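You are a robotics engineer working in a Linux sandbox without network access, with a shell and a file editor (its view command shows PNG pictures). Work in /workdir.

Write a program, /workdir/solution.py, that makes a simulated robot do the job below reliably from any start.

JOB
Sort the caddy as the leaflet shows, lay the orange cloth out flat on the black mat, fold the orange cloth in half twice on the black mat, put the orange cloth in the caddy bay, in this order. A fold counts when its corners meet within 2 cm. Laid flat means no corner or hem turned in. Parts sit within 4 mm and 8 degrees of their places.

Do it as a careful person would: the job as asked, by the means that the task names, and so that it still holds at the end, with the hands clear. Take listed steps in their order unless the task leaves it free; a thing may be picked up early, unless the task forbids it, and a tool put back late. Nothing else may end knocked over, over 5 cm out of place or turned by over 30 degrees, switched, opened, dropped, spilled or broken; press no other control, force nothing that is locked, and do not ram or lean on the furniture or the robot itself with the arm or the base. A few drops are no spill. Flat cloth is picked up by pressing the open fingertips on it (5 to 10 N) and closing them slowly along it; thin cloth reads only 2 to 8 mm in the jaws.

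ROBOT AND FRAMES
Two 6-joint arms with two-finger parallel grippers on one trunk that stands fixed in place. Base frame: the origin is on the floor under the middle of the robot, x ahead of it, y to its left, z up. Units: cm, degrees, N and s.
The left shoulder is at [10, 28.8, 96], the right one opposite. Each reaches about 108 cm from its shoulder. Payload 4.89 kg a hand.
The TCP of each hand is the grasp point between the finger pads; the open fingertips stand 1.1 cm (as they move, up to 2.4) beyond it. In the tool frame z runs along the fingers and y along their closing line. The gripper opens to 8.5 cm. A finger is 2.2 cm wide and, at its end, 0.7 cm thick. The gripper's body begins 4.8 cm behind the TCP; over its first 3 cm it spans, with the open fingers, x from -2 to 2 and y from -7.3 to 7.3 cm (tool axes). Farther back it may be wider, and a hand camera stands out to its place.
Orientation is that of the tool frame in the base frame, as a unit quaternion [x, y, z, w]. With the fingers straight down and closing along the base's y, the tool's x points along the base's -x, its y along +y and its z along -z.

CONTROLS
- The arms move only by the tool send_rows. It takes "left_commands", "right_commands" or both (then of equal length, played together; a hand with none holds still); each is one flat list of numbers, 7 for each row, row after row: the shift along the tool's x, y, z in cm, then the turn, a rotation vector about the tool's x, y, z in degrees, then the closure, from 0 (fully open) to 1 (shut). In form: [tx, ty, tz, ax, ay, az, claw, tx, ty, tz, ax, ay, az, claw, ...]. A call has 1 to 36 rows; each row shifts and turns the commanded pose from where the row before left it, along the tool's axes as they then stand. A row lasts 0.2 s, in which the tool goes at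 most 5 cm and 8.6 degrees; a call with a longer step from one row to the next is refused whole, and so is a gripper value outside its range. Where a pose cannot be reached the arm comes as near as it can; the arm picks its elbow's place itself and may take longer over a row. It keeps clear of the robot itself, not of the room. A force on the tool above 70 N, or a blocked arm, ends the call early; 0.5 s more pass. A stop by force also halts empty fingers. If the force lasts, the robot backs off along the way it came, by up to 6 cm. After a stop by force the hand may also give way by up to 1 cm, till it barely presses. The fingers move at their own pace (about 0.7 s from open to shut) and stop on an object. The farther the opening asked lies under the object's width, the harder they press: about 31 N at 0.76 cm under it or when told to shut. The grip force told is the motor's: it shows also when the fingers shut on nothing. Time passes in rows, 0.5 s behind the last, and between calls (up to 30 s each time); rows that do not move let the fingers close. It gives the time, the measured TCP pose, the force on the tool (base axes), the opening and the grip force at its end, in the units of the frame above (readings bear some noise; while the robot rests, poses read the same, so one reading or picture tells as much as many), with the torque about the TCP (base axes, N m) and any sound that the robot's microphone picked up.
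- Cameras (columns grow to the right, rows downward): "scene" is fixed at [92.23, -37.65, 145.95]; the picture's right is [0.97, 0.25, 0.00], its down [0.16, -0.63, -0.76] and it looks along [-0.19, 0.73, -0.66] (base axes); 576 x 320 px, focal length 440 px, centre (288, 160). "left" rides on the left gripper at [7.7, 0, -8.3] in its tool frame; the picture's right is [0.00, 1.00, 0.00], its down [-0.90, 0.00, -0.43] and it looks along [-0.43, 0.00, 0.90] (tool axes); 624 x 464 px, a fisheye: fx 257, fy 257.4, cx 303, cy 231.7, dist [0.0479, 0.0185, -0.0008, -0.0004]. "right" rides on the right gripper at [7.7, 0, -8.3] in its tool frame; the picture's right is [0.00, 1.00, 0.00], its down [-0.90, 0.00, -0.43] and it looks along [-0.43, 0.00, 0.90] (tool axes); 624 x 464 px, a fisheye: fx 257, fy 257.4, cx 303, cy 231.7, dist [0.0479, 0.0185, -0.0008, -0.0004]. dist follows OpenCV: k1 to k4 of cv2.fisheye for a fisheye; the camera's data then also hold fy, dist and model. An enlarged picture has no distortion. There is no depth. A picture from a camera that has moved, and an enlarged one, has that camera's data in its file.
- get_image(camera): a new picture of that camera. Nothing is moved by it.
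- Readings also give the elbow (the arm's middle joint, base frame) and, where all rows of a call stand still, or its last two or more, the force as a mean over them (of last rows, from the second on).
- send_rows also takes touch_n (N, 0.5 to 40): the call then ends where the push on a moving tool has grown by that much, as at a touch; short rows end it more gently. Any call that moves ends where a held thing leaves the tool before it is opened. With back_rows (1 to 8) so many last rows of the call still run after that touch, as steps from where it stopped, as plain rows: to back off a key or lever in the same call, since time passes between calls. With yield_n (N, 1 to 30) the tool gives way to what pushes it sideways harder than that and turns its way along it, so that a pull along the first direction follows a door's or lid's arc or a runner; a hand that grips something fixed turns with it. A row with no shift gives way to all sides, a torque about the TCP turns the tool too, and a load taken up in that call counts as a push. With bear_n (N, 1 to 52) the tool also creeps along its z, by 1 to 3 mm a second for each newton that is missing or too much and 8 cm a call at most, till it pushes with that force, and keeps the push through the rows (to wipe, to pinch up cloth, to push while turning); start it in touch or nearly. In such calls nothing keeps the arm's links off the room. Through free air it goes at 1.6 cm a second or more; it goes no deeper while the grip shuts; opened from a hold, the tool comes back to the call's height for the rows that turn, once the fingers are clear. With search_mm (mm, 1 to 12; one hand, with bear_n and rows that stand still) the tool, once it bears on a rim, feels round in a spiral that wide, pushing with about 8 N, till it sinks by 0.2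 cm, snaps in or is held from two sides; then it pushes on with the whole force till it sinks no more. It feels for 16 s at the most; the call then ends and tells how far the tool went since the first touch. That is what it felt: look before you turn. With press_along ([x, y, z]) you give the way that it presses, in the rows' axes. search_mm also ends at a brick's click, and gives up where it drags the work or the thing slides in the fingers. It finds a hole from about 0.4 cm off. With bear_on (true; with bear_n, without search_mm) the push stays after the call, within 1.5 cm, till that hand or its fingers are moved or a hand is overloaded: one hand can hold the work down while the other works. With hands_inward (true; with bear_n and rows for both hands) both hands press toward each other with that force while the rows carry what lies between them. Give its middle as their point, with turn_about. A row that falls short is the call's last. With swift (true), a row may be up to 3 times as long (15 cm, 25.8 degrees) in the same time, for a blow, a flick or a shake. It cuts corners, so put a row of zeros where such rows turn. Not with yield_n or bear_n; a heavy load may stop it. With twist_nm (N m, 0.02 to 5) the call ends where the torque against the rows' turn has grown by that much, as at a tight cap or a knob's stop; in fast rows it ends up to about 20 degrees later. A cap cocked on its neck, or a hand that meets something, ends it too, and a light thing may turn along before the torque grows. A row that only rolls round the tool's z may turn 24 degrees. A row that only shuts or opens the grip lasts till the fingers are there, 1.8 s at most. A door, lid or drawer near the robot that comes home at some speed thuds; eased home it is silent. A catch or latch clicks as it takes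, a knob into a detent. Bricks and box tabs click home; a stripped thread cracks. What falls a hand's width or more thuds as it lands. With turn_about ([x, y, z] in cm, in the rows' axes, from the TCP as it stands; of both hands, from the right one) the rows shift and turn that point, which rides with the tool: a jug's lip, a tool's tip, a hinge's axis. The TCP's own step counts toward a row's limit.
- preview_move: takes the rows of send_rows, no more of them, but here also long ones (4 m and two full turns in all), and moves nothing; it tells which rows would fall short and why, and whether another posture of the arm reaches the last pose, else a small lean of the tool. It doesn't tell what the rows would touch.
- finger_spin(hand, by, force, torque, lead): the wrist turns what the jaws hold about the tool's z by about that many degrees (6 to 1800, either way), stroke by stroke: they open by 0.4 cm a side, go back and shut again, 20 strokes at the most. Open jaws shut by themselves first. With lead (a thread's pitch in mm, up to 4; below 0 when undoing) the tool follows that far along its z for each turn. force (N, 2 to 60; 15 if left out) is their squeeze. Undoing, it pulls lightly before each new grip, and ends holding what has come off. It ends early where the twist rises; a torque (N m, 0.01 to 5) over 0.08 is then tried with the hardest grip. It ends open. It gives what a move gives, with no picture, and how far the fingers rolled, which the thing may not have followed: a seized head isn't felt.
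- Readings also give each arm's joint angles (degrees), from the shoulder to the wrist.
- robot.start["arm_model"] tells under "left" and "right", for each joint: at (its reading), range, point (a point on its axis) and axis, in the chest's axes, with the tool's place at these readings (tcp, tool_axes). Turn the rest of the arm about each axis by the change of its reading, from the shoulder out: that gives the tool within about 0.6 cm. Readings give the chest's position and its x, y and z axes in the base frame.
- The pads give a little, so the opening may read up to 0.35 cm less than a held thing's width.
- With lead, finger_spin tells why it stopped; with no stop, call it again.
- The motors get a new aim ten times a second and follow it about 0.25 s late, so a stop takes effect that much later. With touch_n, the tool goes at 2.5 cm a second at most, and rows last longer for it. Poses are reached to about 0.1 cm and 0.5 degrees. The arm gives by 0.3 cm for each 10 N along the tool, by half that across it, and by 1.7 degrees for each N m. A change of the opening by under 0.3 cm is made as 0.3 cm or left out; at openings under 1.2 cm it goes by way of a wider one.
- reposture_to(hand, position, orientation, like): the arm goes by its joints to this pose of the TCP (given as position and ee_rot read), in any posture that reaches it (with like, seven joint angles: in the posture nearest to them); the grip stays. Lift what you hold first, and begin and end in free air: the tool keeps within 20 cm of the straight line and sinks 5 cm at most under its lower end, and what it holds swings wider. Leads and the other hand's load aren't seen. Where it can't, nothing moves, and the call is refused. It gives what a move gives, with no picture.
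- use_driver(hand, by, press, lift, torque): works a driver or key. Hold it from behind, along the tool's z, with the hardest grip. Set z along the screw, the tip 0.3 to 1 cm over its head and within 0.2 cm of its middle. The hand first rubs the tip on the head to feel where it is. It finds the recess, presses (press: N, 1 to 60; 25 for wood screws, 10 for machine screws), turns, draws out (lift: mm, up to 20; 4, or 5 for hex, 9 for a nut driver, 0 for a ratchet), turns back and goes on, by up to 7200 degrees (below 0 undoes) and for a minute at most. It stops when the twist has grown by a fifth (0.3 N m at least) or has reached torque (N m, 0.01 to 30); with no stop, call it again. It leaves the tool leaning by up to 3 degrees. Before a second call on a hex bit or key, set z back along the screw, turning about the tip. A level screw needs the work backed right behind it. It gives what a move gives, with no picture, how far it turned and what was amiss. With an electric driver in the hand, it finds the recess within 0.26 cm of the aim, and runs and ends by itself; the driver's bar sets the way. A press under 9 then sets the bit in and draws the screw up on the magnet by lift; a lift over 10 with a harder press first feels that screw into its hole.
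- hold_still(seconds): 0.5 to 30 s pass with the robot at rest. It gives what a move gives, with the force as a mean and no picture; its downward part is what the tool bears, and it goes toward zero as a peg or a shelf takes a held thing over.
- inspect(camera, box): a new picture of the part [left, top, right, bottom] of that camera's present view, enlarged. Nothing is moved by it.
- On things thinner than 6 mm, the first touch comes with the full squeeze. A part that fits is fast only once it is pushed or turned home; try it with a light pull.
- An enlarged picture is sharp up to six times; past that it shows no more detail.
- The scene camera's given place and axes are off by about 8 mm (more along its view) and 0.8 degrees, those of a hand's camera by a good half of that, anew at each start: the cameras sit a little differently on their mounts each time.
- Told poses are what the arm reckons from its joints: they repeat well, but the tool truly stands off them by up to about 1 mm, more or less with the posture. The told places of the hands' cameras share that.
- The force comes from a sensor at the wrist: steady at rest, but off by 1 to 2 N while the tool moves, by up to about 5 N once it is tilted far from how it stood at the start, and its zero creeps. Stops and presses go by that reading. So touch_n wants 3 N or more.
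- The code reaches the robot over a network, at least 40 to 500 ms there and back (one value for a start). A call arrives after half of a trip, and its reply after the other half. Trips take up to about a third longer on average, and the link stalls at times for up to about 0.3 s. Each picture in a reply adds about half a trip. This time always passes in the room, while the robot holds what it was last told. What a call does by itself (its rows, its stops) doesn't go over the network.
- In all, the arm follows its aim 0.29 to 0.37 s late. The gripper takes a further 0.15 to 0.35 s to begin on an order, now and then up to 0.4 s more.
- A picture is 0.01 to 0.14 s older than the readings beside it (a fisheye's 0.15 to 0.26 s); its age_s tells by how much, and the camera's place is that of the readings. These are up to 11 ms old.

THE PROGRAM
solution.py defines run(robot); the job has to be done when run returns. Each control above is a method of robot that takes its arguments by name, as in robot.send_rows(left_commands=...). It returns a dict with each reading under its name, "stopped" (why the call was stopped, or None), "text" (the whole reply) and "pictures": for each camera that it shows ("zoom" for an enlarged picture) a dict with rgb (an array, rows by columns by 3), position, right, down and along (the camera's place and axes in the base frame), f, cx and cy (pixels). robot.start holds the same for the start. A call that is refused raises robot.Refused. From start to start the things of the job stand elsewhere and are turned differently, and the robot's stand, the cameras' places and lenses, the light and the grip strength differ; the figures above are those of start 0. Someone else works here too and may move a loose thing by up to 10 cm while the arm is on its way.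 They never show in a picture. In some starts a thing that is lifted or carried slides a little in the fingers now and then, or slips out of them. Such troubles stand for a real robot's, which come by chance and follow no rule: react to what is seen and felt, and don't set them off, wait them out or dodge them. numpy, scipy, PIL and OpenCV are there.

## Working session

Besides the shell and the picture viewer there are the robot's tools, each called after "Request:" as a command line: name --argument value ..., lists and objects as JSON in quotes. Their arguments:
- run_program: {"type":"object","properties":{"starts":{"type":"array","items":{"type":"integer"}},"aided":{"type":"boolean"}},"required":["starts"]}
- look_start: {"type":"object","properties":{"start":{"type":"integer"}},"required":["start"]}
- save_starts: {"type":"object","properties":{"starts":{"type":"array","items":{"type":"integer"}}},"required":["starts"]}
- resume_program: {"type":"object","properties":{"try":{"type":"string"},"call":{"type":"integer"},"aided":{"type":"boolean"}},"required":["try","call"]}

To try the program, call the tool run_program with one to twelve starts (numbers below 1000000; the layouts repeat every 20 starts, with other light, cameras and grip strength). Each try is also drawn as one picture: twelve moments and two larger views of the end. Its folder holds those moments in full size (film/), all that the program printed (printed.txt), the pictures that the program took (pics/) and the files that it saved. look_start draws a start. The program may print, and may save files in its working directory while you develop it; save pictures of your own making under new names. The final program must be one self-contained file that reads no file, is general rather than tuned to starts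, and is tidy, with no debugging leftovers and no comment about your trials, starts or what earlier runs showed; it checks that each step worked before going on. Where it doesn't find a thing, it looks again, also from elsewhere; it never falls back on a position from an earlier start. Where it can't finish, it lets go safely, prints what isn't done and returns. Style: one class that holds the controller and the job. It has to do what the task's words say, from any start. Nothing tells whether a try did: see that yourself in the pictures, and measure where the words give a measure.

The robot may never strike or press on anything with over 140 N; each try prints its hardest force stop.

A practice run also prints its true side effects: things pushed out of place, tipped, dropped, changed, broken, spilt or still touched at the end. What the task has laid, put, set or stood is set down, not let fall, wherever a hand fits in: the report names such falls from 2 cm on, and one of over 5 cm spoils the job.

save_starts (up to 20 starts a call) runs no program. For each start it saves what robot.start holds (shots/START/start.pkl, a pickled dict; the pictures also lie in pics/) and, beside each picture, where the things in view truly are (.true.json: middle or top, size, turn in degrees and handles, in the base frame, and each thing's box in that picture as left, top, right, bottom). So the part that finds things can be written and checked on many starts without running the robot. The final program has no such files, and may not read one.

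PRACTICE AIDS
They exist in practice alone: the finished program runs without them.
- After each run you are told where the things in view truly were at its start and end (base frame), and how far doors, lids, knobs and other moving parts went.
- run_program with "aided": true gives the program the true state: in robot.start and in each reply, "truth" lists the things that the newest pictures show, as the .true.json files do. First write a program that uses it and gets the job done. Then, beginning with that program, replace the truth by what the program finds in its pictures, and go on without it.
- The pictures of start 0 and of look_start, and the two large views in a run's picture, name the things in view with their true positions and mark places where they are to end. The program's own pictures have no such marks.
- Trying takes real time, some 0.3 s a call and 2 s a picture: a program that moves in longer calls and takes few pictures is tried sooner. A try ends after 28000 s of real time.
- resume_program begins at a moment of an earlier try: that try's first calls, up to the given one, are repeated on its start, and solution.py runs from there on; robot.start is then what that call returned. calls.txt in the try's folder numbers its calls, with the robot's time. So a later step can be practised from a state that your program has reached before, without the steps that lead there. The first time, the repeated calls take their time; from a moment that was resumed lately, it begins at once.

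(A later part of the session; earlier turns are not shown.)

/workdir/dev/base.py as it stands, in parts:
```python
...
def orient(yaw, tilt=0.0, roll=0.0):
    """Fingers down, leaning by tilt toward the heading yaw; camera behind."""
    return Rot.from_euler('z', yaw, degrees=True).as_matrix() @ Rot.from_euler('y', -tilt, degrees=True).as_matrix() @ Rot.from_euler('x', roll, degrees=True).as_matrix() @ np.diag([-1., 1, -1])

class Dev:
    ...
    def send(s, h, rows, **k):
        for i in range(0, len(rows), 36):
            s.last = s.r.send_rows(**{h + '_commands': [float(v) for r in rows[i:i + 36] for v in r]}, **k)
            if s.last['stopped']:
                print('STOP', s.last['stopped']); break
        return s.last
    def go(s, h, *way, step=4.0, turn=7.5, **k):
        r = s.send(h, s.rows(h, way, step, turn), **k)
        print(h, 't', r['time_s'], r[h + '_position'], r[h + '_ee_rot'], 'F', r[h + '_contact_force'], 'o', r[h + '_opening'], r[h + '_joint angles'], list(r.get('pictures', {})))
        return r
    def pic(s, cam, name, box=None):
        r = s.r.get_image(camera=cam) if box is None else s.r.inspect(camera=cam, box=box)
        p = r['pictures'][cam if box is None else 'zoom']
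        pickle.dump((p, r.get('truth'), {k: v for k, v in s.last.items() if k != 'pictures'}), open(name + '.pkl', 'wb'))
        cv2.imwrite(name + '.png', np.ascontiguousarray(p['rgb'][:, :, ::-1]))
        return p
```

View /workdir/runs/003_start0/film.png

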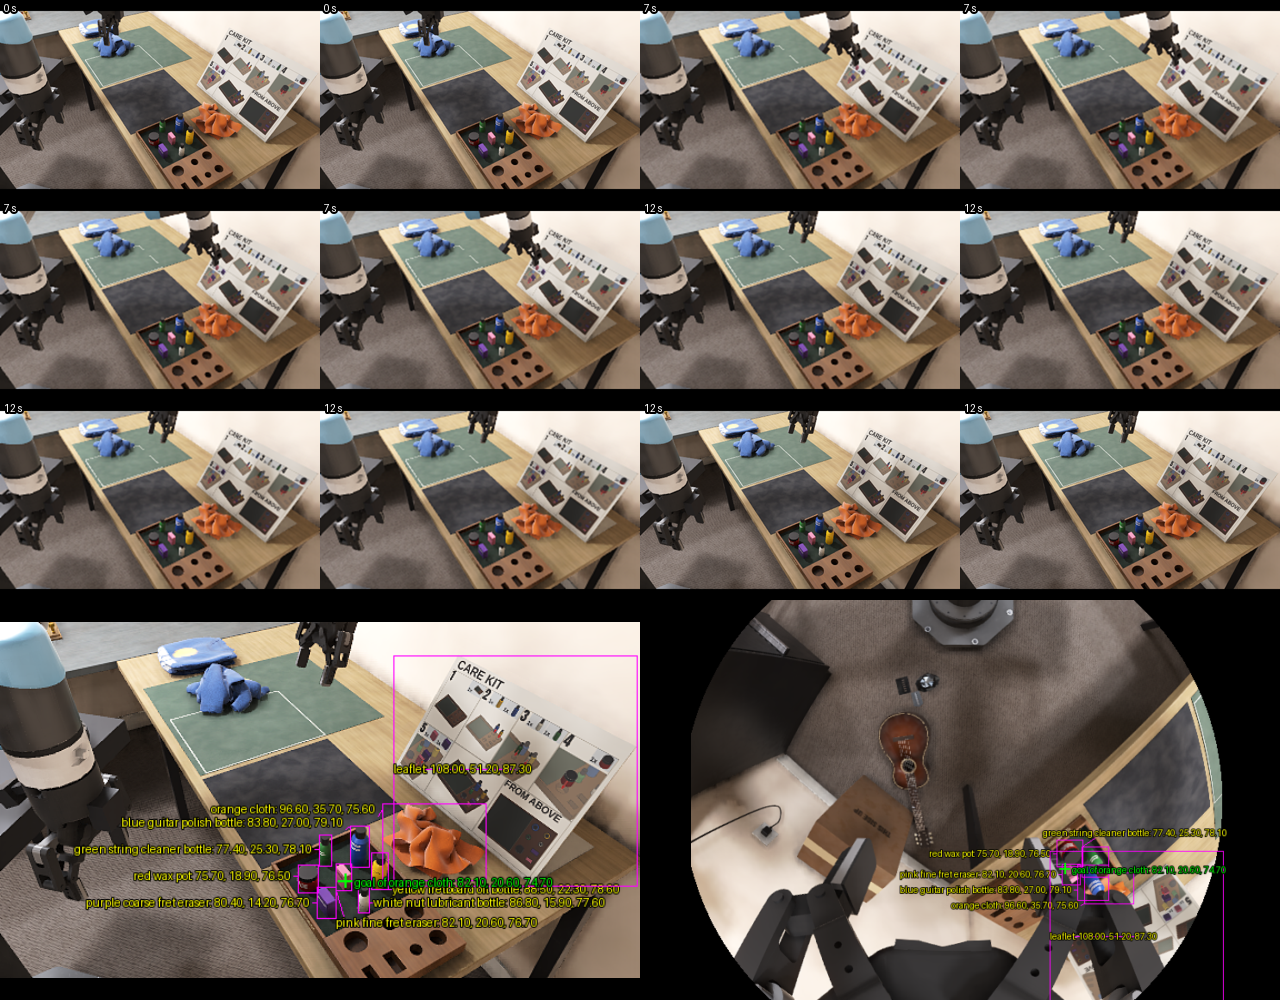

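View /workdir/runs/003_start0/leaf.png

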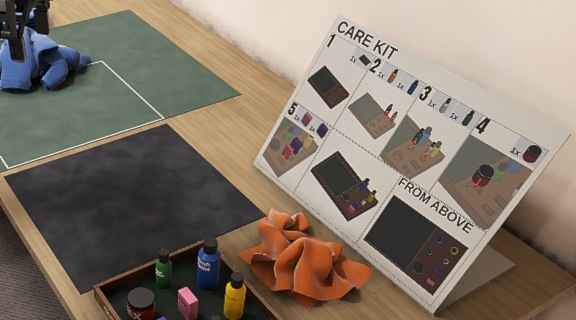

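View /workdir/runs/003_start0/leaf2.png

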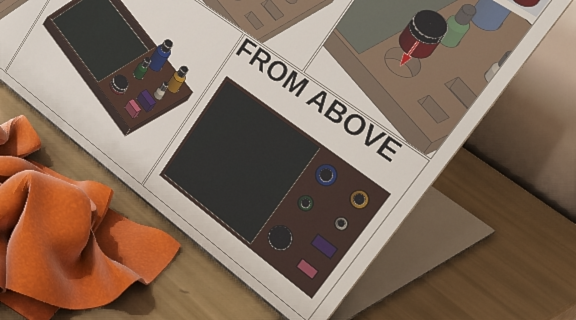

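View /workdir/runs/003_start0/caddy.png

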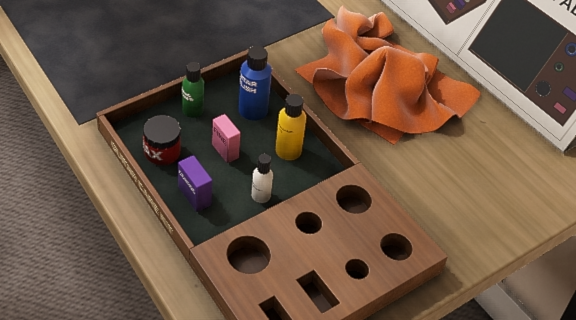

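View /workdir/runs/003_start0/a.png

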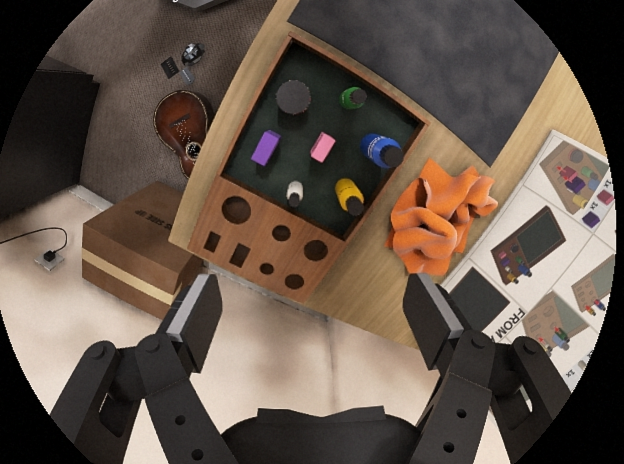

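View /workdir/runs/003_start0/az.png

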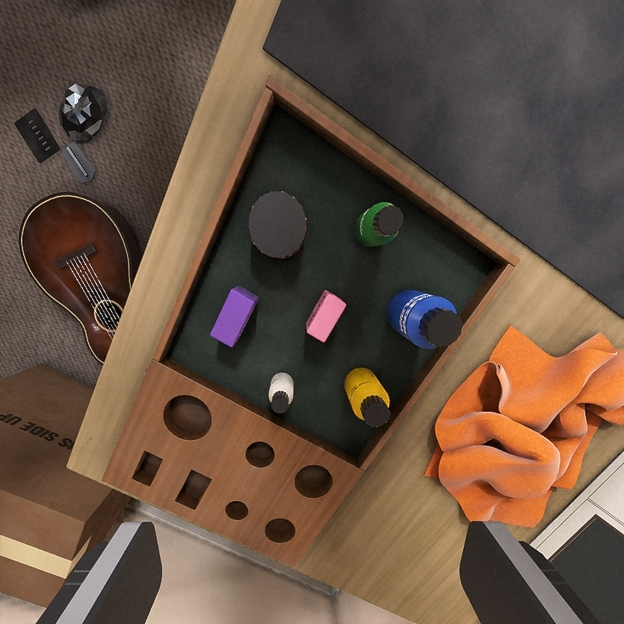

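View /workdir/runs/003_start0/b.png

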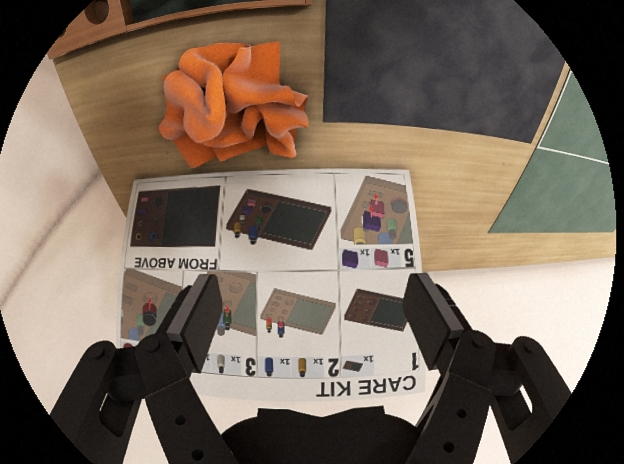

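View /workdir/runs/003_start0/c.png

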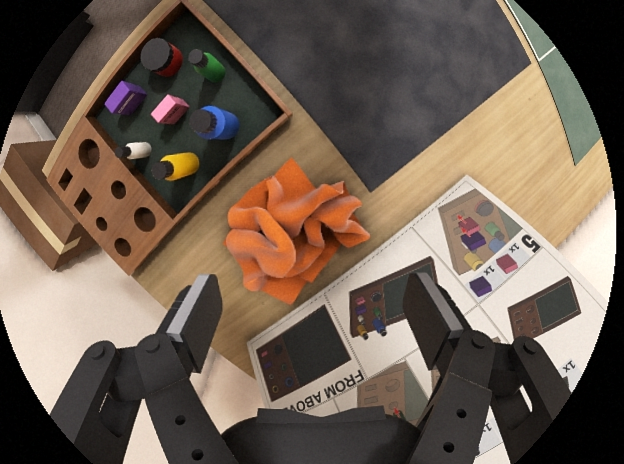

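```bash
cd /workdir; cat > dev/geo.py <<'EOF'
import numpy as np, cv2, pickle
from scipy.spatial.transform import Rotation as Rot
class Cam:
    def __init__(s,p):
        s.p=p; s.rgb=p['rgb']; s.c=np.array(p['position'],float)
        R=np.array([p['right'],p['down'],p['along']],float).T
        u,_,vt=np.linalg.svd(R); s.R=u@vt
        s.f=np.array([p['f'],p.get('fy',p['f'])]); s.o=np.array([p['cx'],p['cy']]); s.k=np.array(p['dist']) if p.get('model')=='fisheye' else None
    def proj(s,X):
        q=(np.asarray(X,float)-s.c)@s.R
        if s.k is None: return q[...,:2]/q[...,2:]*s.f+s.o
        r=np.hypot(q[...,0],q[...,1])+1e-12; t=np.arctan2(r,q[...,2]); t2=t*t
        d=t*(1+t2*(s.k[0]+t2*(s.k[1]+t2*(s.k[2]+t2*s.k[3]))))
        return q[...,:2]*(d/r)[...,None]*s.f+s.o
    def ray(s,px):
        m=(np.asarray(px,float)-s.o)/s.f
        if s.k is None: d=np.concatenate([m,np.ones(m.shape[:-1]+(1,))],-1)
        else:
            r=np.linalg.norm(m,axis=-1)+1e-12; t=r.copy()
            for _ in range(12):
                t2=t*t; t=r/(1+t2*(s.k[0]+t2*(s.k[1]+t2*(s.k[2]+t2*s.k[3]))))
            d=np.concatenate([m*(np.sin(t)/r)[...,None],np.cos(t)[...,None]],-1)
        d=d@s.R.T
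        return d/np.linalg.norm(d,axis=-1,keepdims=True)
    def hit(s,px,z):
        d=s.ray(px); return s.c+d*((z-s.c[2])/d[...,2])[...,None]
def tri(obs):
    A=np.zeros((3,3)); b=np.zeros(3)
    for c,px in obs:
        d=c.ray(px); M=np.eye(3)-np.outer(d,d); A+=M; b+=M@c.c
    return np.linalg.solve(A,b)
def load(f): return Cam(pickle.load(open(f,'rb'))[0])
U=np.array([1,-1,0])/2**.5; V=np.array([1,1,0])/2**.5
def ortho(c,u0,u1,v0,v1,z,s=20):
    uu,vv=np.meshgrid(np.arange(u0,u1,1/s),np.arange(v1,v0,-1/s))
    X=uu[...,None]*U+vv[...,None]*V+[0,0,z]
    m=c.proj(X).astype(np.float32)
    return cv2.remap(c.rgb,m[...,0],m[...,1],cv2.INTER_CUBIC)
class Arm:
    def __init__(s,m,chest=(0,0,96)):
        k=[i for i in range(7) if np.linalg.norm(m['axis'][i])>.5]
        s.at=np.array(m['at'])[k]; s.rng=np.array(m['range'])[k]; s.pt=np.array(m['point'])[k]+chest
        s.ax=np.array(m['axis'])[k]; s.ax/=np.linalg.norm(s.ax,axis=1)[:,None]
        s.tcp=np.array(m['tcp'])+chest; s.R=np.array(m['tool_axes']).T
    def fk(s,q):
        R=np.eye(3); t=np.zeros(3); P=[];A=[]
        for i in range(6):
            P.append(R@s.pt[i]+t); A.append(R@s.ax[i])
            Q=Rot.from_rotvec(s.ax[i]*np.radians(q[i]-s.at[i])).as_matrix()
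            t=t+R@(s.pt[i]-Q@s.pt[i]); R=R@Q
        return R@s.tcp+t,R@s.R,np.array(P),np.array(A)
    def ik(s,p,R,q=None,lim=True):
        q=s.at.copy() if q is None else np.array(q,float)
        for _ in range(100):
            x,Q,P,A=s.fk(q)
            e=np.r_[p-x,20*Rot.from_matrix(R@Q.T).as_rotvec()]
            if np.linalg.norm(e)<.02: break
            J=np.vstack([np.cross(A,x-P).T,20*A.T])
            d=J.T@np.linalg.solve(J@J.T+1*np.eye(6),e); d=np.degrees(d); d*=min(1,15/np.abs(d).max())
            q=q+d; q[:5]=np.clip(q[:5],s.rng[:5,0],s.rng[:5,1])
        q[5]=(q[5]+180)%360-180
        return q,np.linalg.norm(e)
EOF
cat > /tmp/a.py <<'EOF'
import sys; sys.path.insert(0,'dev')
from geo import *; from base import orient
r='runs/003_start0/'
a=load(r+'az.pkl'); c=load(r+'c.pkl'); k=load(r+'caddy.pkl')
print({k:v for k,v in a.p.items() if k!='rgb'})
for n,pa,pc,pk in [('pot',(187,417),(88,153),(248,254)),('green',(260,454),(118,189),(308,223)),('blue',(314,481),(144,219),(353,199)),('white',(237,511),(101,223),(357,269)),('yellow',(280,530),(122,247),(396,246)),('purple',(193,489),(83,199),(317,291)),('pink',(147,468),(66,179),(275,312))]:
    X=tri([(a,pa),(c,pc)]); print(n,X.round(2),(X@U).round(2),(X@V).round(2),tri([(a,pa),(c,pc),(k,pk)]).round(2))
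cv2.imwrite('v/o.png',np.hstack([ortho(a,28,70,58,88,76.6),ortho(k,28,70,58,88,76.6)])[:,:,::-1])
s=pickle.load(open('shots/0/start.pkl','rb'))
for h,b in (('left',(6,42)),('right',(6,-42))):
    A=Arm(s['arm_model'][h])
    for z in (75,80,90,105):
        out=[]
        for t in (0,10,20,30,45,60,80):
            best=0
            for rr in np.arange(80,116,1):
                q,e=A.ik(np.array([6+rr,b[1],z]),orient(0,t))
                if e<.1 and q[2]>12: best=rr
            out.append((t,float(best)))
        print(h,z,out)
EOF
python3 /tmp/a.py
```

```text
{'position': array([ 77.59,  19.95, 108.29]), 'right': array([ 0.2568,  0.9665, -0.0011]), 'down': array([ 0.8722, -0.2312,  0.4312]), 'along': array([ 0.4164, -0.1117, -0.9023]), 'f': 400.4, 'cx': 293.7, 'cy': 452.4, 'age_s': 0.174}
pot [86.47  8.56 77.65] 55.09 67.19 [86.67  7.7  76.37]
green [91.17 13.34 77.64] 55.03 73.9 [91.55 12.58 76.23]
blue [94.86 17.16 77.75] 54.95 79.21 [95.41 16.49 76.22]
white [96.05  9.68 77.73] 61.07 74.76 [96.59  8.77 76.36]
yellow [99.24 12.83 77.64] 61.1 79.25 [99.83 12.1  76.36]
purple [92.88  6.6  77.55] 61.01 70.34 [93.31  5.65 76.27]
pink [90.08  3.3  77.26] 61.36 66.04 [90.21  2.6  76.44]
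left 75 [(0, 92.0), (10, 96.0), (20, 99.0), (30, 102.0), (45, 105.0), (60, 106.0), (80, 103.0)]
left 80 [(0, 91.0), (10, 96.0), (20, 99.0), (30, 103.0), (45, 106.0), (60, 107.0), (80, 105.0)]
left 90 [(0, 90.0), (10, 94.0), (20, 98.0), (30, 102.0), (45, 106.0), (60, 108.0), (80, 107.0)]
left 105 [(0, 85.0), (10, 90.0), (20, 94.0), (30, 99.0), (45, 104.0), (60, 107.0), (80, 107.0)]
right 75 [(0, 92.0), (10, 96.0), (20, 99.0), (30, 102.0), (45, 105.0), (60, 106.0), (80, 103.0)]
right 80 [(0, 91.0), (10, 96.0), (20, 99.0), (30, 103.0), (45, 106.0), (60, 107.0), (80, 105.0)]
right 90 [(0, 90.0), (10, 94.0), (20, 98.0), (30, 102.0), (45, 106.0), (60, 108.0), (80, 107.0)]
right 105 [(0, 85.0), (10, 90.0), (20, 94.0), (30, 99.0), (45, 104.0), (60, 107.0), (80, 107.0)]
```

View /workdir/v/o.png

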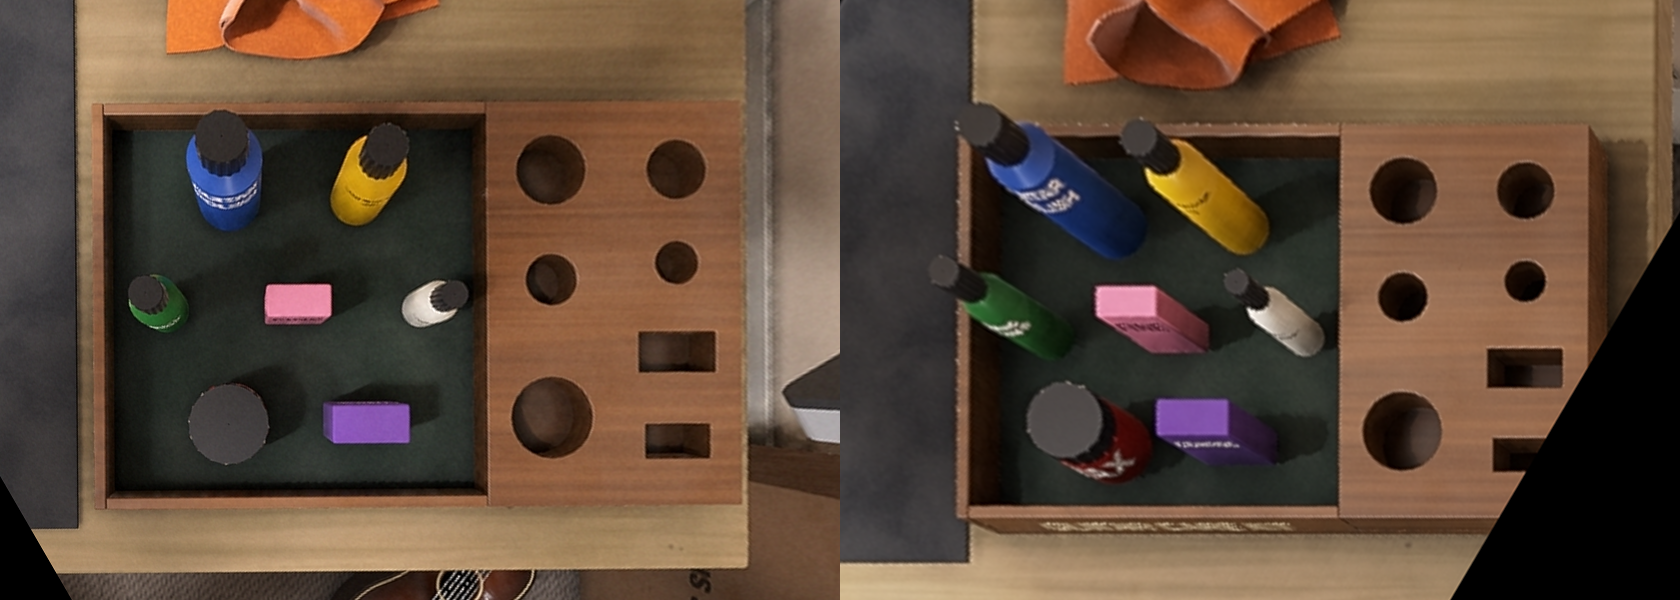

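```bash
cd /workdir; cat >> dev/base.py <<'EOF'
    def cloth(s, r=None):
        r = r or s.r.get_image(camera='scene')
        for t in r.get('truth', {}).get('things', []) if isinstance(r.get('truth'), dict) else r.get('truth', []):
            if t['name'] == 'orange cloth':
                c = np.array(t['own_corners'])
                print('  cloth uvz', np.c_[c @ U, c @ V, c[:, 2]].round(1).tolist(), 'open', t['lies_open'], 'top', t['top_z'], {k: v for k, v in t.items() if k not in ('name','centre','corners','own_corners','lies_open','top_z','box')})
                return c
    def zoom(s, name, X, half=90):
        p = s.r.start_scene if hasattr(s.r, 'start_scene') else SCENE
        q = np.array(X) - p['position']; x = p['cx'] + p['f'] * (q @ p['right']) / (q @ p['along']); y = p['cy'] + p['f'] * (q @ p['down']) / (q @ p['along'])
        box = [max(0, x - half), max(0, y - half / 1.8), min(576, x + half), min(320, y + half / 1.8)]
        return s.pic('scene', name, [int(b) for b in box])
U = np.array([1, -1, 0]) / 2 ** .5; V = np.array([1, 1, 0]) / 2 ** .5
def uv(u, v, z): return u * U + v * V + [0, 0, z]
def tipz(w): return 1.1 + np.sqrt(5.75 ** 2 - (3.7 - (8.53 - w) / 2) ** 2) - 4.4
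SCENE = {'position': np.array([92.23, -37.65, 145.95]), 'right': np.array([0.9686, 0.2486, 0.]), 'down': np.array([0.1629, -0.6346, -0.7555]), 'along': np.array([-0.1878, 0.7317, -0.6552]), 'f': 439.6, 'cx': 288.0, 'cy': 160.0}
EOF
cat > dev/mont.py <<'EOF'
import sys,cv2,numpy as np,glob,os
out=sys.argv[1]; cols=int(sys.argv[2]); W=int(sys.argv[3]); fs=sys.argv[4:]
ims=[]
for f in fs:
    im=cv2.imread(f); h=int(im.shape[0]*W/im.shape[1]); im=cv2.resize(im,(W,h),interpolation=cv2.INTER_AREA)
    cv2.putText(im,os.path.basename(f)[:-4],(3,14),0,0.5,(0,255,255),1); ims.append(im)
rows=[]
for i in range(0,len(ims),cols):
    r=ims[i:i+cols]; H=max(a.shape[0] for a in r)
    r=[np.pad(a,((0,H-a.shape[0]),(0,0),(0,0))) for a in r]+[np.zeros((H,W,3),np.uint8)]*(cols-len(r))
    rows.append(np.hstack(r))
cv2.imwrite(out,np.vstack(rows))
EOF
cat dev/base.py > solution.py; cat >> solution.py <<'EOF'

def run(robot):
    d = Dev(robot); t0=time.time()
    c=d.cloth()
    P=np.array([87.1,35.0,74.1])+np.array([3.2,0.3,0])
    R=orient(5,0); w=4.0; cl=1-w/8.53
    d.go('left', (P+[0,0,14], R, cl))
    d.pic('left','e00')
    d.go('left', (P+[0,0,tipz(w)+1.5], R, cl))
    d.pic('left','e01')
    d.go('left', (P+[0,0,tipz(w)-1], R, cl), touch_n=5, step=0.25)
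    d.pic('left','e02')
    r=d.send('left', [[0,0,0,0,0,0,x] for x in np.r_[cl,cl,cl,np.linspace(cl,1,14),1,1,1]], bear_n=7); d.claw['left']=1
    print(r['text'][:400], time.time()-t0)
    d.pic('left','e03')
    d.go('left', (P+[0,0,8], R), step=1)
    d.pic('left','e04'); d.zoom('e05',P+[0,0,3],60); d.cloth()
    d.go('left', (P+[-3,3,25], R), step=2)
    d.zoom('e06',P+[0,0,12],120); d.cloth()
    d.go('left', (uv(27,88,117), R), step=2)
    d.zoom('e07',uv(27,88,95),160); d.cloth(); d.pic('left','e08')
    print(time.time()-t0)
    d.go('left', (uv(27,88,108), R),(uv(3,64,78), R), step=2)
    d.zoom('e09',uv(15,78,75),110); d.cloth()
    d.go('left', (None, None, 0.4),(None, None, 0.4),(None, None, 0.4),(None, None, 0.4),(uv(3,64,90), R),(uv(15,78,100),orient(0)), step=3)
    d.zoom('e10',uv(15,78,75),110); d.cloth(); d.pic('left','e11')
    print(time.time()-t0)
EOF
```

```text
(no output)
```

Request:
run_program --starts '[0]' --aided true

```text
start 0: the program crashed; ended at 15 s after 11 calls; force stops 0; side effects: buff cloth is still touched; picture: runs/004_start0/film.png
truly, at the start (base frame, cm): blue guitar polish bottle middle [83.8, 27.0, 79.1], turned -45.0 degrees; yellow fretboard oil bottle middle [88.5, 22.3, 78.6], turned -45.0 degrees; green string cleaner bottle middle [77.4, 25.3, 78.1], turned -45.0 degrees; white nut lubricant bottle middle [86.8, 15.9, 77.6], turned -45.0 degrees; red wax pot middle [75.7, 18.9, 76.5], turned -45.0 degrees; purple coarse fret eraser middle [80.4, 14.2, 76.7], turned -45.0 degrees; pink fine fret eraser middle [82.1, 20.6, 76.7], turned -45.0 degrees; orange cloth middle [96.6, 35.7, 75.6], its own corners [[96.6, 45.8, 74.1], [87.1, 35.0, 74.1], [99.2, 26.5, 74.1], [108.1,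 36.4, 74.2]], 32% lying open; black mat top [66.5, 44.6, 74.2], turned -45.0 degrees; caddy bay top [82.1, 20.6, 74.7], turned -45.0 degrees
truly, at the end (base frame, cm): blue guitar polish bottle middle [83.8, 27.0, 79.1], turned -45.0 degrees; yellow fretboard oil bottle middle [88.5, 22.3, 78.6], turned -45.0 degrees; green string cleaner bottle middle [77.4, 25.3, 78.1], turned -45.0 degrees; white nut lubricant bottle middle [86.8, 15.9, 77.6], turned -45.0 degrees; red wax pot middle [75.7, 18.9, 76.5], turned -45.0 degrees; purple coarse fret eraser middle [80.4, 14.2, 76.7], turned -45.0 degrees; pink fine fret eraser middle [82.1, 20.6, 76.7], turned -45.0 degrees; orange cloth middle [96.2, 35.4, 76.2], its own corners [[96.8, 46.3, 74.1], [88.0, 35.4, 76.7], [99.7, 26.2, 74.1], [108.1, 36.5, 74.2]], 35% lying open; black mat top [66.5, 44.6, 74.2], turned -45.0 degrees; caddy bay top [82.1, 20.6, 74.7], turned -45.0 degrees; care kit caddy middle [86.3, 16.4, 75.3], turned -45.0 degrees; leaflet middle [108.0, 51.2, 87.3], turned -44.0 degrees
  cloth uvz [[35.9, 100.7, 74.1], [36.8, 86.3, 74.1], [51.4, 88.9, 74.1], [50.7, 102.2, 74.2]] open 0.32 top 80.0 {}
left t 3.1 [90.3, 35.2, 88.09] [-0.044, 0.999, 0.001, -0.004] F [0.6, 0.3, 0.8] o 4.0 [-4.5, 55.9, 0.0, 45.1, 100.6, 90.2, 0.6] []
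left t 4.6 [90.39, 35.34, 77.9] [-0.044, 0.999, -0.003, 0.005] F [-0.2, -0.4, 0.7] o 4.0 [-4.7, 60.7, 0.0, 51.4, 112.6, 89.7, 0.3] []
STOP stopped in row 7 (left hand): the force on the tool changed by as much as was asked; the commanded pose now lies on the row's line, as far along as the tool got
left t 6.8 [90.41, 35.34, 77.07] [-0.044, 0.999, 0.0, 0.003] F [0.4, 0.3, 1.2] o 4.0 [-4.6, 61.3, 0.0, 51.5, 113.2, 90.0, 0.4] []
time_s: 12.3
left_position: [90.4, 35.32, 76.88]
left_ee_rot: [-0.044, 0.999, 0.0, 0.003]
left_contact_force: [-0.5, -0.2, 6.7]
left_mean force: [0.25, -0.9, 6.36]
left_wrist_torque: [-0.07, 0.05, 0.01]
left_opening: 0.19
left_grip_force: 31.1
left_joint angles: [-4.6, 61.5, 0.0, 51.5, 113.3, 90.0, 0.5]
left_elbow: [43.29, 44.3, 116.31]
right_position: [55.82, -5.29, 100.79]
right_ee_rot: [0.0, 1. 36.651220083236694
left t 14.4 [90.29, 35.35, 81.76] [-0.044, 0.999, 0.0, -0.002] F [0.1, -0.4, -0.4] o 0.19 [-4.6, 58.6, 0.0, 49.4, 107.9, 90.0, 0.5] []
Traceback (most recent call last):
  File "solution.py", line 75, in run
    d.pic('left','e04'); d.zoom('e05',P+[0,0,3],60); d.cloth()
                         ~~~~~~^^^^^^^^^^^^^^^^^^^^
  File "solution.py", line 52, in zoom
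    q = np.array(X) - p['position']; x = p['cx'] + p['f'] * (q @ p['right']) / (q @ p['along']); y = p['cy'] + p['f'] * (q @ p['down']) / (q @ p['along'])
                      ~^^^^^^^^^^^^
TypeError: 'function' object is not subscriptable
```

```bash
cd /workdir; sed -i "s/p = s.r.start_scene if hasattr(s.r, 'start_scene') else SCENE/p = SCENE/" dev/base.py solution.py
```

```text
(no output)
```

Request:
run_program --starts '[0]' --aided true

```text
start 0: the program ran to its end; ended at 36 s after 27 calls; force stops 0; side effects: none; picture: runs/005_start0/film.png
truly, at the start (base frame, cm): blue guitar polish bottle middle [83.8, 27.0, 79.1], turned -45.0 degrees; yellow fretboard oil bottle middle [88.5, 22.3, 78.6], turned -45.0 degrees; green string cleaner bottle middle [77.4, 25.3, 78.1], turned -45.0 degrees; white nut lubricant bottle middle [86.8, 15.9, 77.6], turned -45.0 degrees; red wax pot middle [75.7, 18.9, 76.5], turned -45.0 degrees; purple coarse fret eraser middle [80.4, 14.2, 76.7], turned -45.0 degrees; pink fine fret eraser middle [82.1, 20.6, 76.7], turned -45.0 degrees; orange cloth middle [96.6, 35.7, 75.6], its own corners [[96.6, 45.8, 74.1], [87.1, 35.0, 74.1], [99.2, 26.5, 74.1], [108.1, 36.4, 74.2]], 32% lying open; black mat top [66.5, 44.6, 74.2], turned -45.0 degrees; caddy bay top [82.1, 20.6, 74.7], turned -45.0 degrees
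truly, at the end (base frame, cm): blue guitar polish bottle middle [83.8, 27.0, 79.1], turned -45.0 degrees; yellow fretboard oil bottle middle [88.5, 22.3, 78.6], turned -45.0 degrees; green string cleaner bottle middle [77.4, 25.3, 78.1], turned -45.0 degrees; white nut lubricant bottle middle [86.8, 15.9, 77.6], turned -45.0 degrees; red wax pot middle [75.7, 18.9, 76.5], turned -45.0 degrees; purple coarse fret eraser middle [80.4, 14.2, 76.7], turned -45.0 degrees; pink fine fret eraser middle [82.1, 20.6, 76.7], turned -45.0 degrees; orange cloth middle [61.3, 42.8, 75.7], its own corners [[56.6, 46.9, 74.3], [44.7, 43.2, 75.4], [61.9, 44.7, 74.3], [77.8, 40.6, 74.3]], 48% lying open; black mat top [66.5, 44.6, 74.2], turned -45.0 degrees; caddy bay top [82.1, 20.6, 74.7], turned -45.0 degrees
z [[35.9, 100.7, 74.1], [36.8, 86.3, 74.1], [51.4, 88.9, 74.1], [50.7, 102.2, 74.2]] open 0.32 top 80.0 {}
left t 4.0 [90.28, 35.32, 88.2] [-0.042, 0.999, 0.0, -0.002] F [0.4, 0.3, 0.2] o 4.0 [-4.6, 55.6, 0.0, 45.5, 100.9, 90.0, 0.2] []
left t 6.3 [90.34, 35.26, 77.81] [-0.046, 0.999, 0.001, 0.002] F [-0.8, -0.5, 0.5] o 4.0 [-4.5, 60.9, 0.0, 51.1, 112.1, 90.1, 0.8] []
STOP stopped in row 8 (left hand): the force on the tool changed by as much as was asked; the commanded pose now lies on the row's line, as far along as the tool got
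left t 8.7 [90.42, 35.26, 76.74] [-0.042, 0.999, -0.001, 0.001] F [0.9, -0.1, 1.5] o 4.0 [-4.6, 61.7, 0.0, 51.1, 113.0, 89.9, 0.3] []
STOP stopped in row 16 (left hand): the held thing left the tool; the commanded pose is now the measured one
time_s: 14.9
left_position: [90.4, 35.25, 76.81]
left_ee_rot: [-0.044, 0.999, -0.001, 0.001]
left_contact_force: [0.8, -0.5, 2.0]
left_mean force: [0.37, -0.53, 6.89]
left_wrist_torque: [0.06, 0.08, 0.01]
left_opening: 0.31
left_grip_force: 4.4
left_joint angles: [-4.6, 61.7, 0.0, 51.1, 112.9, 89.9, 0.6]
left_elbow: [43.3, 44.3, 116.21]
right_position: [55.83, -5.29, 100.78]
right_ee_rot: [0.0, 1. 38.93519473075867
left t 17.0 [90.34, 35.33, 82.02] [-0.044, 0.999, -0.001, 0.001] F [0.7, -0.6, 0.4] o 0.31 [-4.6, 58.4, 0.0, 49.6, 108.1, 89.9, 0.5] []
  cloth uvz [[35.4, 101.5, 74.1], [37.8, 87.7, 81.2], [51.4, 88.9, 74.1], [50.6, 102.2, 74.2]] open 0.34 top 81.2 {}
left t 20.1 [87.17, 38.3, 99.13] [-0.044, 0.999, -0.001, 0.002] F [0.5, -0.2, -0.4] o 0.31 [-6.9, 46.7, 0.0, 46.0, 92.8, 89.9, -1.8] []
  cloth uvz [[30.0, 87.5, 74.3], [33.4, 87.6, 98.3], [33.5, 88.5, 74.4], [50.2, 99.8, 74.2]] open 0.29 top 98.3 {}
left t 23.4 [81.43, 43.07, 117.05] [-0.045, 0.999, 0.003, -0.002] F [-0.7, -0.5, -0.1] o 0.31 [-10.9, 39.9, 0.0, 31.2, 70.9, 90.3, -5.8] []
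  cloth uvz [[25.3, 85.0, 92.3], [26.0, 86.8, 116.2], [26.0, 86.9, 92.4], [31.8, 93.6, 82.5]] open 0.21 top 116.2 {}
74.52264904975891
left t 30.2 [47.42, 43.06, 78.07] [-0.045, 0.999, -0.002, 0.002] F [1.0, 0.5, -0.5] o 0.31 [-20.5, 15.1, 0.0, 137.5, 152.7, 89.8, -15.3] []
  cloth uvz [[7.3, 73.0, 74.3], [2.0, 62.8, 77.2], [12.2, 75.4, 74.3], [26.3, 83.7, 74.3]] open 0.46 top 79.7 {}
left t 35.1 [65.83, 44.48, 99.95] [0.003, 1.0, -0.001, -0.002] F [0.2, -0.6, 0.3] o 5.12 [-15.4, 15.5, 0.0, 93.5, 108.8, 89.9, -15.6] []
  cloth uvz [[6.9, 73.2, 74.3], [1.1, 62.2, 75.4], [12.2, 75.4, 74.3], [26.3, 83.7, 74.3]] open 0.48 top 79.6 {}
104.83166313171387
```

```bash
cd /workdir; python3 dev/mont.py v/m.png 4 450 $(ls -d runs/* | tail -1)/e*.png
```

```text
(no output)
```

View /workdir/v/m.png

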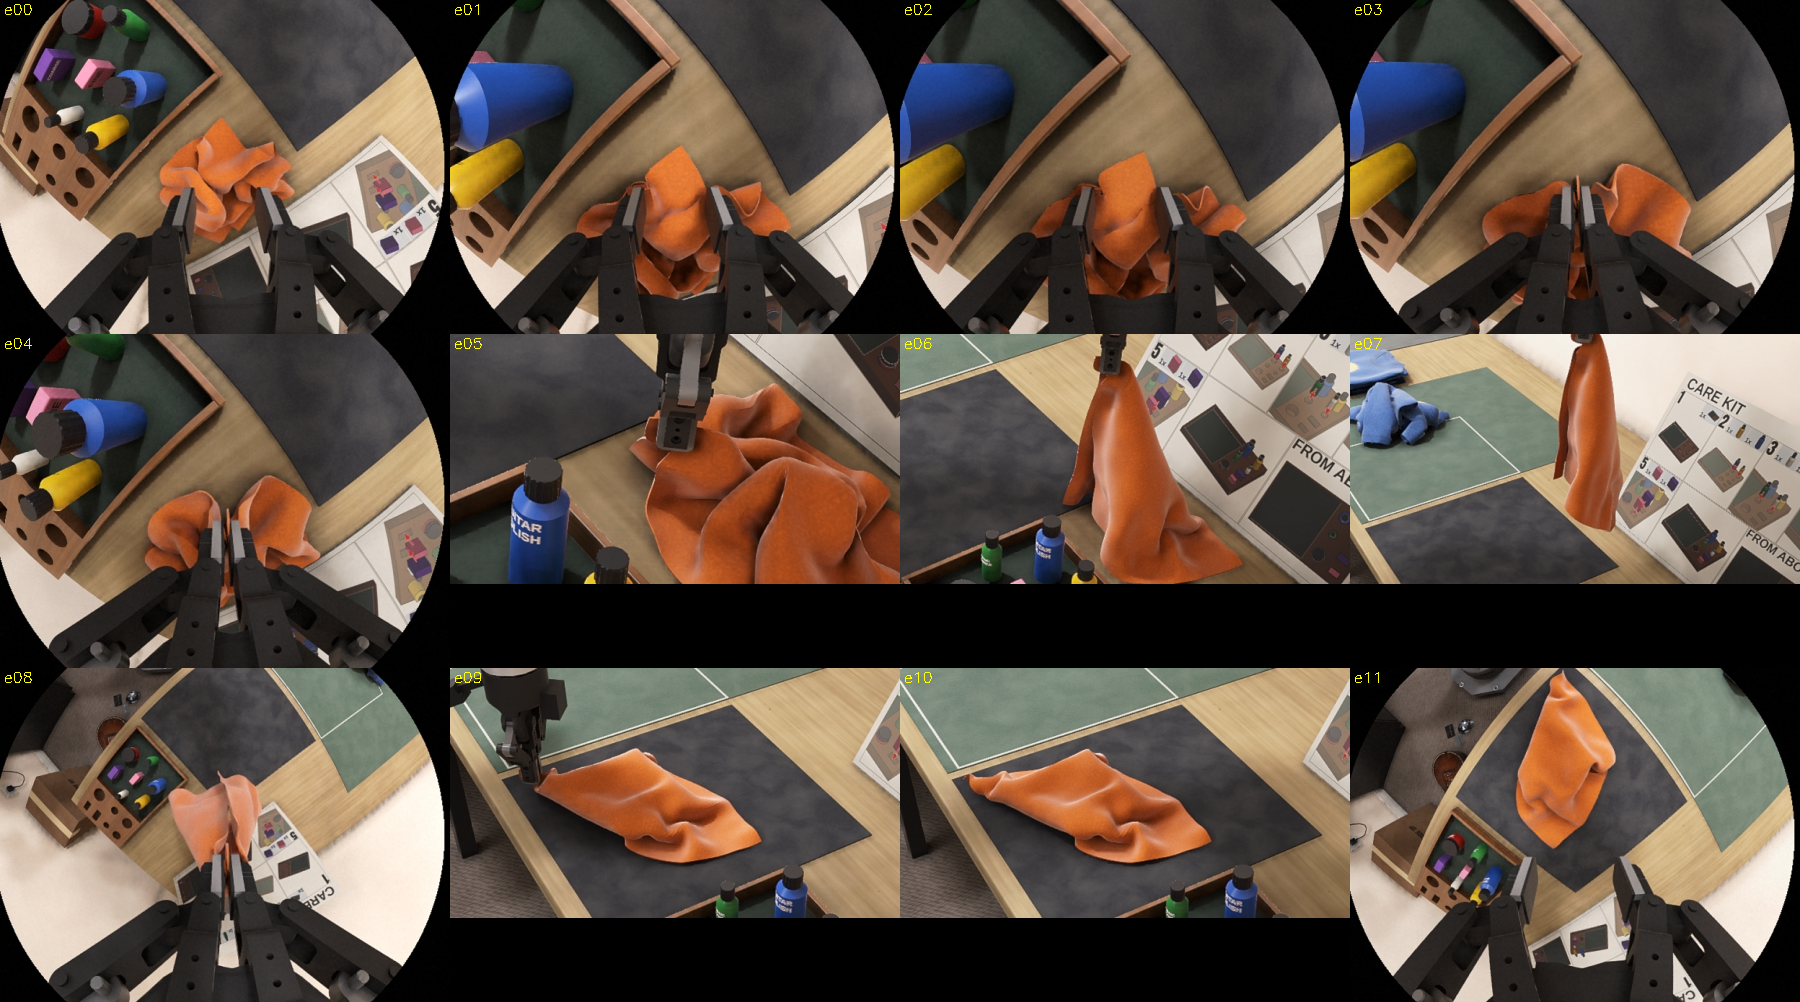

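```bash
cd /workdir; cat > dev/base.py <<'EOF'
import numpy as np, cv2, pickle, time
from scipy.spatial.transform import Rotation as Rot
U = np.array([1, -1, 0]) / 2 ** .5; V = np.array([1, 1, 0]) / 2 ** .5; Z = np.array([0, 0, 1.])
def uv(u, v, z): return u * U + v * V + z * Z
def touv(p): p = np.array(p); return np.stack([p @ U, p @ V, p[..., 2]], -1).round(1).tolist()
def tipz(w): return 1.1 + np.sqrt(5.75 ** 2 - (3.7 - (8.53 - w) / 2) ** 2) - 4.4
def cl(w): return float(np.clip(1 - w / 8.53, 0, 1))
def orient(yaw, tilt=0.0, roll=0.0):
    return Rot.from_euler('z', yaw, degrees=True).as_matrix() @ Rot.from_euler('y', -tilt, degrees=True).as_matrix() @ Rot.from_euler('x', roll, degrees=True).as_matrix() @ np.diag([-1., 1, -1])
def tcp(tip, R, w=0):
    """TCP that puts the lowest edge of the fingertips at the height of tip, their middle over it."""
    return np.array(tip) - R[:, 2] * tipz(w) + Z * 1.1 * abs(R[2, 0])

class Dev:
    def __init__(s, robot):
        s.r = robot; s.last = robot.start; s.n = 0; s.t0 = time.time()
        s.claw = {h: (1. if s.last[h + '_opening'] < 1.2 else cl(s.last[h + '_opening'])) for h in ('left', 'right')}
        s.scene = (robot.start.get('pictures') or {}).get('scene') or robot.get_image(camera='scene')['pictures']['scene']
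    def pose(s, h):
        return np.array(s.last[h + '_position'], float), Rot.from_quat(s.last[h + '_ee_rot']).as_matrix()
    def go(s, step=4.0, turn=7.5, left=None, right=None, quiet=False, **k):
        ways = {h: w for h, w in (('left', left), ('right', right)) if w}
        st = {h: s.pose(h) for h in ways}; rows = {h: [] for h in ways}
        for i in range(max(map(len, ways.values()))):
            seg = {}; n = 1
            for h, way in ways.items():
                p, R = st[h]; w = way[i] if i < len(way) else (None, None)
                q = p if w[0] is None else np.array(w[0], float); Q = R if w[1] is None else w[1]
                if len(w) > 2: s.claw[h] = w[2]
                rv = Rot.from_matrix(R.T @ Q).as_rotvec(degrees=True)
                n = max(n, int(np.ceil(max(np.linalg.norm(q - p) / step, np.linalg.norm(rv) / turn))))
                seg[h] = q - p, rv; st[h] = q, Q; seg[h] += (R,)
            for h, (d, rv, R) in seg.items():
                dR = Rot.from_rotvec(rv / n, degrees=True).as_matrix()
                for _ in range(n):
                    rows[h].append([*(R.T @ d / n), *(rv / n), s.claw[h]]); R = R @ dR
        s.send(rows, **k)
        if not quiet: s.show(ways, st)
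        return s.last
    def show(s, hands, st=None):
        r = s.last
        for h in hands:
            e = '' if st is None else 'err %.2f' % np.linalg.norm(st[h][0] - r[h + '_position'])
            print(h[0], 't', r['time_s'], touv(r[h + '_position']), e, 'F', r[h + '_contact_force'], 'o', r[h + '_opening'], r[h + '_grip_force'], [int(a) for a in r[h + '_joint angles']])
    def send(s, rows, **k):
        N = len(next(iter(rows.values())))
        for i in range(0, N, 36):
            s.last = s.r.send_rows(**{h + '_commands': [float(v) for r in x[i:i + 36] for v in r] for h, x in rows.items()}, **k)
            if s.last['stopped']:
                print('STOP', s.last['stopped'][:90]); break
        return s.last
    def pic(s, cam, box=None, name=None):
        r = s.r.get_image(camera=cam) if box is None else s.r.inspect(camera=cam, box=box)
        p = r['pictures'][cam if box is None else 'zoom']
        name = name or 'e%02d' % s.n; s.n += 1
        pickle.dump((p, r.get('truth'), {k: v for k, v in s.last.items() if k != 'pictures'}), open(name + '.pkl', 'wb'))
        cv2.imwrite(name + '.png', np.ascontiguousarray(p['rgb'][:, :, ::-1]))
        s.truth = r.get('truth')
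        return p
    def cloth(s):
        T = s.truth
        for t in (T.get('things', []) if isinstance(T, dict) else T or []):
            if t['name'] == 'orange cloth':
                c = np.array(t['own_corners'])
                print('  e%02d cloth' % (s.n - 1), touv(c), 'open', t['lies_open'], 'top', t['top_z'], {k: v for k, v in t.items() if k not in ('name','centre','corners','own_corners','lies_open','top_z','box')} or '', 'wall', int(time.time() - s.t0))
                return c
    def zoom(s, X=uv(15, 78, 77), half=100):
        p = s.scene
        q = np.array(X) - p['position']; x = p['cx'] + p['f'] * (q @ p['right']) / (q @ p['along']); y = p['cy'] + p['f'] * (q @ p['down']) / (q @ p['along'])
        box = [max(0, x - half), max(0, y - half / 1.8), min(576, x + half), min(320, y + half / 1.8)]
        s.pic('scene', [int(b) for b in box]); return s.cloth()
    def top(s):
        s.go(left=[(uv(15, 78, 100) + [6, 0, 0], orient(0), 0)], quiet=True)
        s.pic('left', [150, 0, 470, 290]); return s.cloth()
    def pinch(s, h, tip, R, w=4.0, force=7, high=6):
        P = tcp(tip, R, w)
        s.go(**{h: [(P + high * Z, R, cl(w)), (P + 1.2 * Z, R)]}, quiet=True)
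        s.go(**{h: [(P - Z, R)]}, touch_n=4, step=0.25)
        down = (R.T @ -Z).tolist()
        s.send({h: [[0, 0, 0, 0, 0, 0, x] for x in np.r_[[cl(w)] * 3, np.linspace(cl(w), 1, 10), 1, 1]]}, bear_n=force, press_along=down); s.claw[h] = 1.
        s.show([h])
        if s.last['stopped']: s.send({h: [[0, 0, 0, 0, 0, 0, 1]]}); s.show([h])
    def up(s, h, dz, **k):
        s.go(**{h: [(s.pose(h)[0] + dz * Z, None)]}, **k)
    def release(s, h, w=4.0, n=5):
        s.send({h: [[0, 0, 0, 0, 0, 0, x] for x in np.r_[np.linspace(1, cl(w), n), cl(w)]]}); s.claw[h] = cl(w)
EOF
cat dev/base.py > solution.py; cat >> solution.py <<'EOF'

def run(robot):
    d = Dev(robot)
    d.zoom(uv(30,85,77))
    R=orient(5,0)
    d.go(left=[(np.array([89.6,35.2,92]),R,cl(3.5))])
    d.pinch('left',np.array([89.6,35.2,74.2]),R,3.5)
    d.go(left=[(tcp(uv(33,84,77),R),R),(tcp(uv(20,70,76),R),R),(tcp(uv(19,69,74.5),R),R)],step=1.5)
    d.zoom(uv(25,82,77))
    d.release('left',3.5)
    d.up('left',10)
    d.zoom(uv(25,82,77))
    d.go(left=[(uv(27,84,100)+[6,0,0],orient(0),0)])
    d.pic('left',[150,0,470,290]); d.cloth()
EOF
```

```text
(no output)
```

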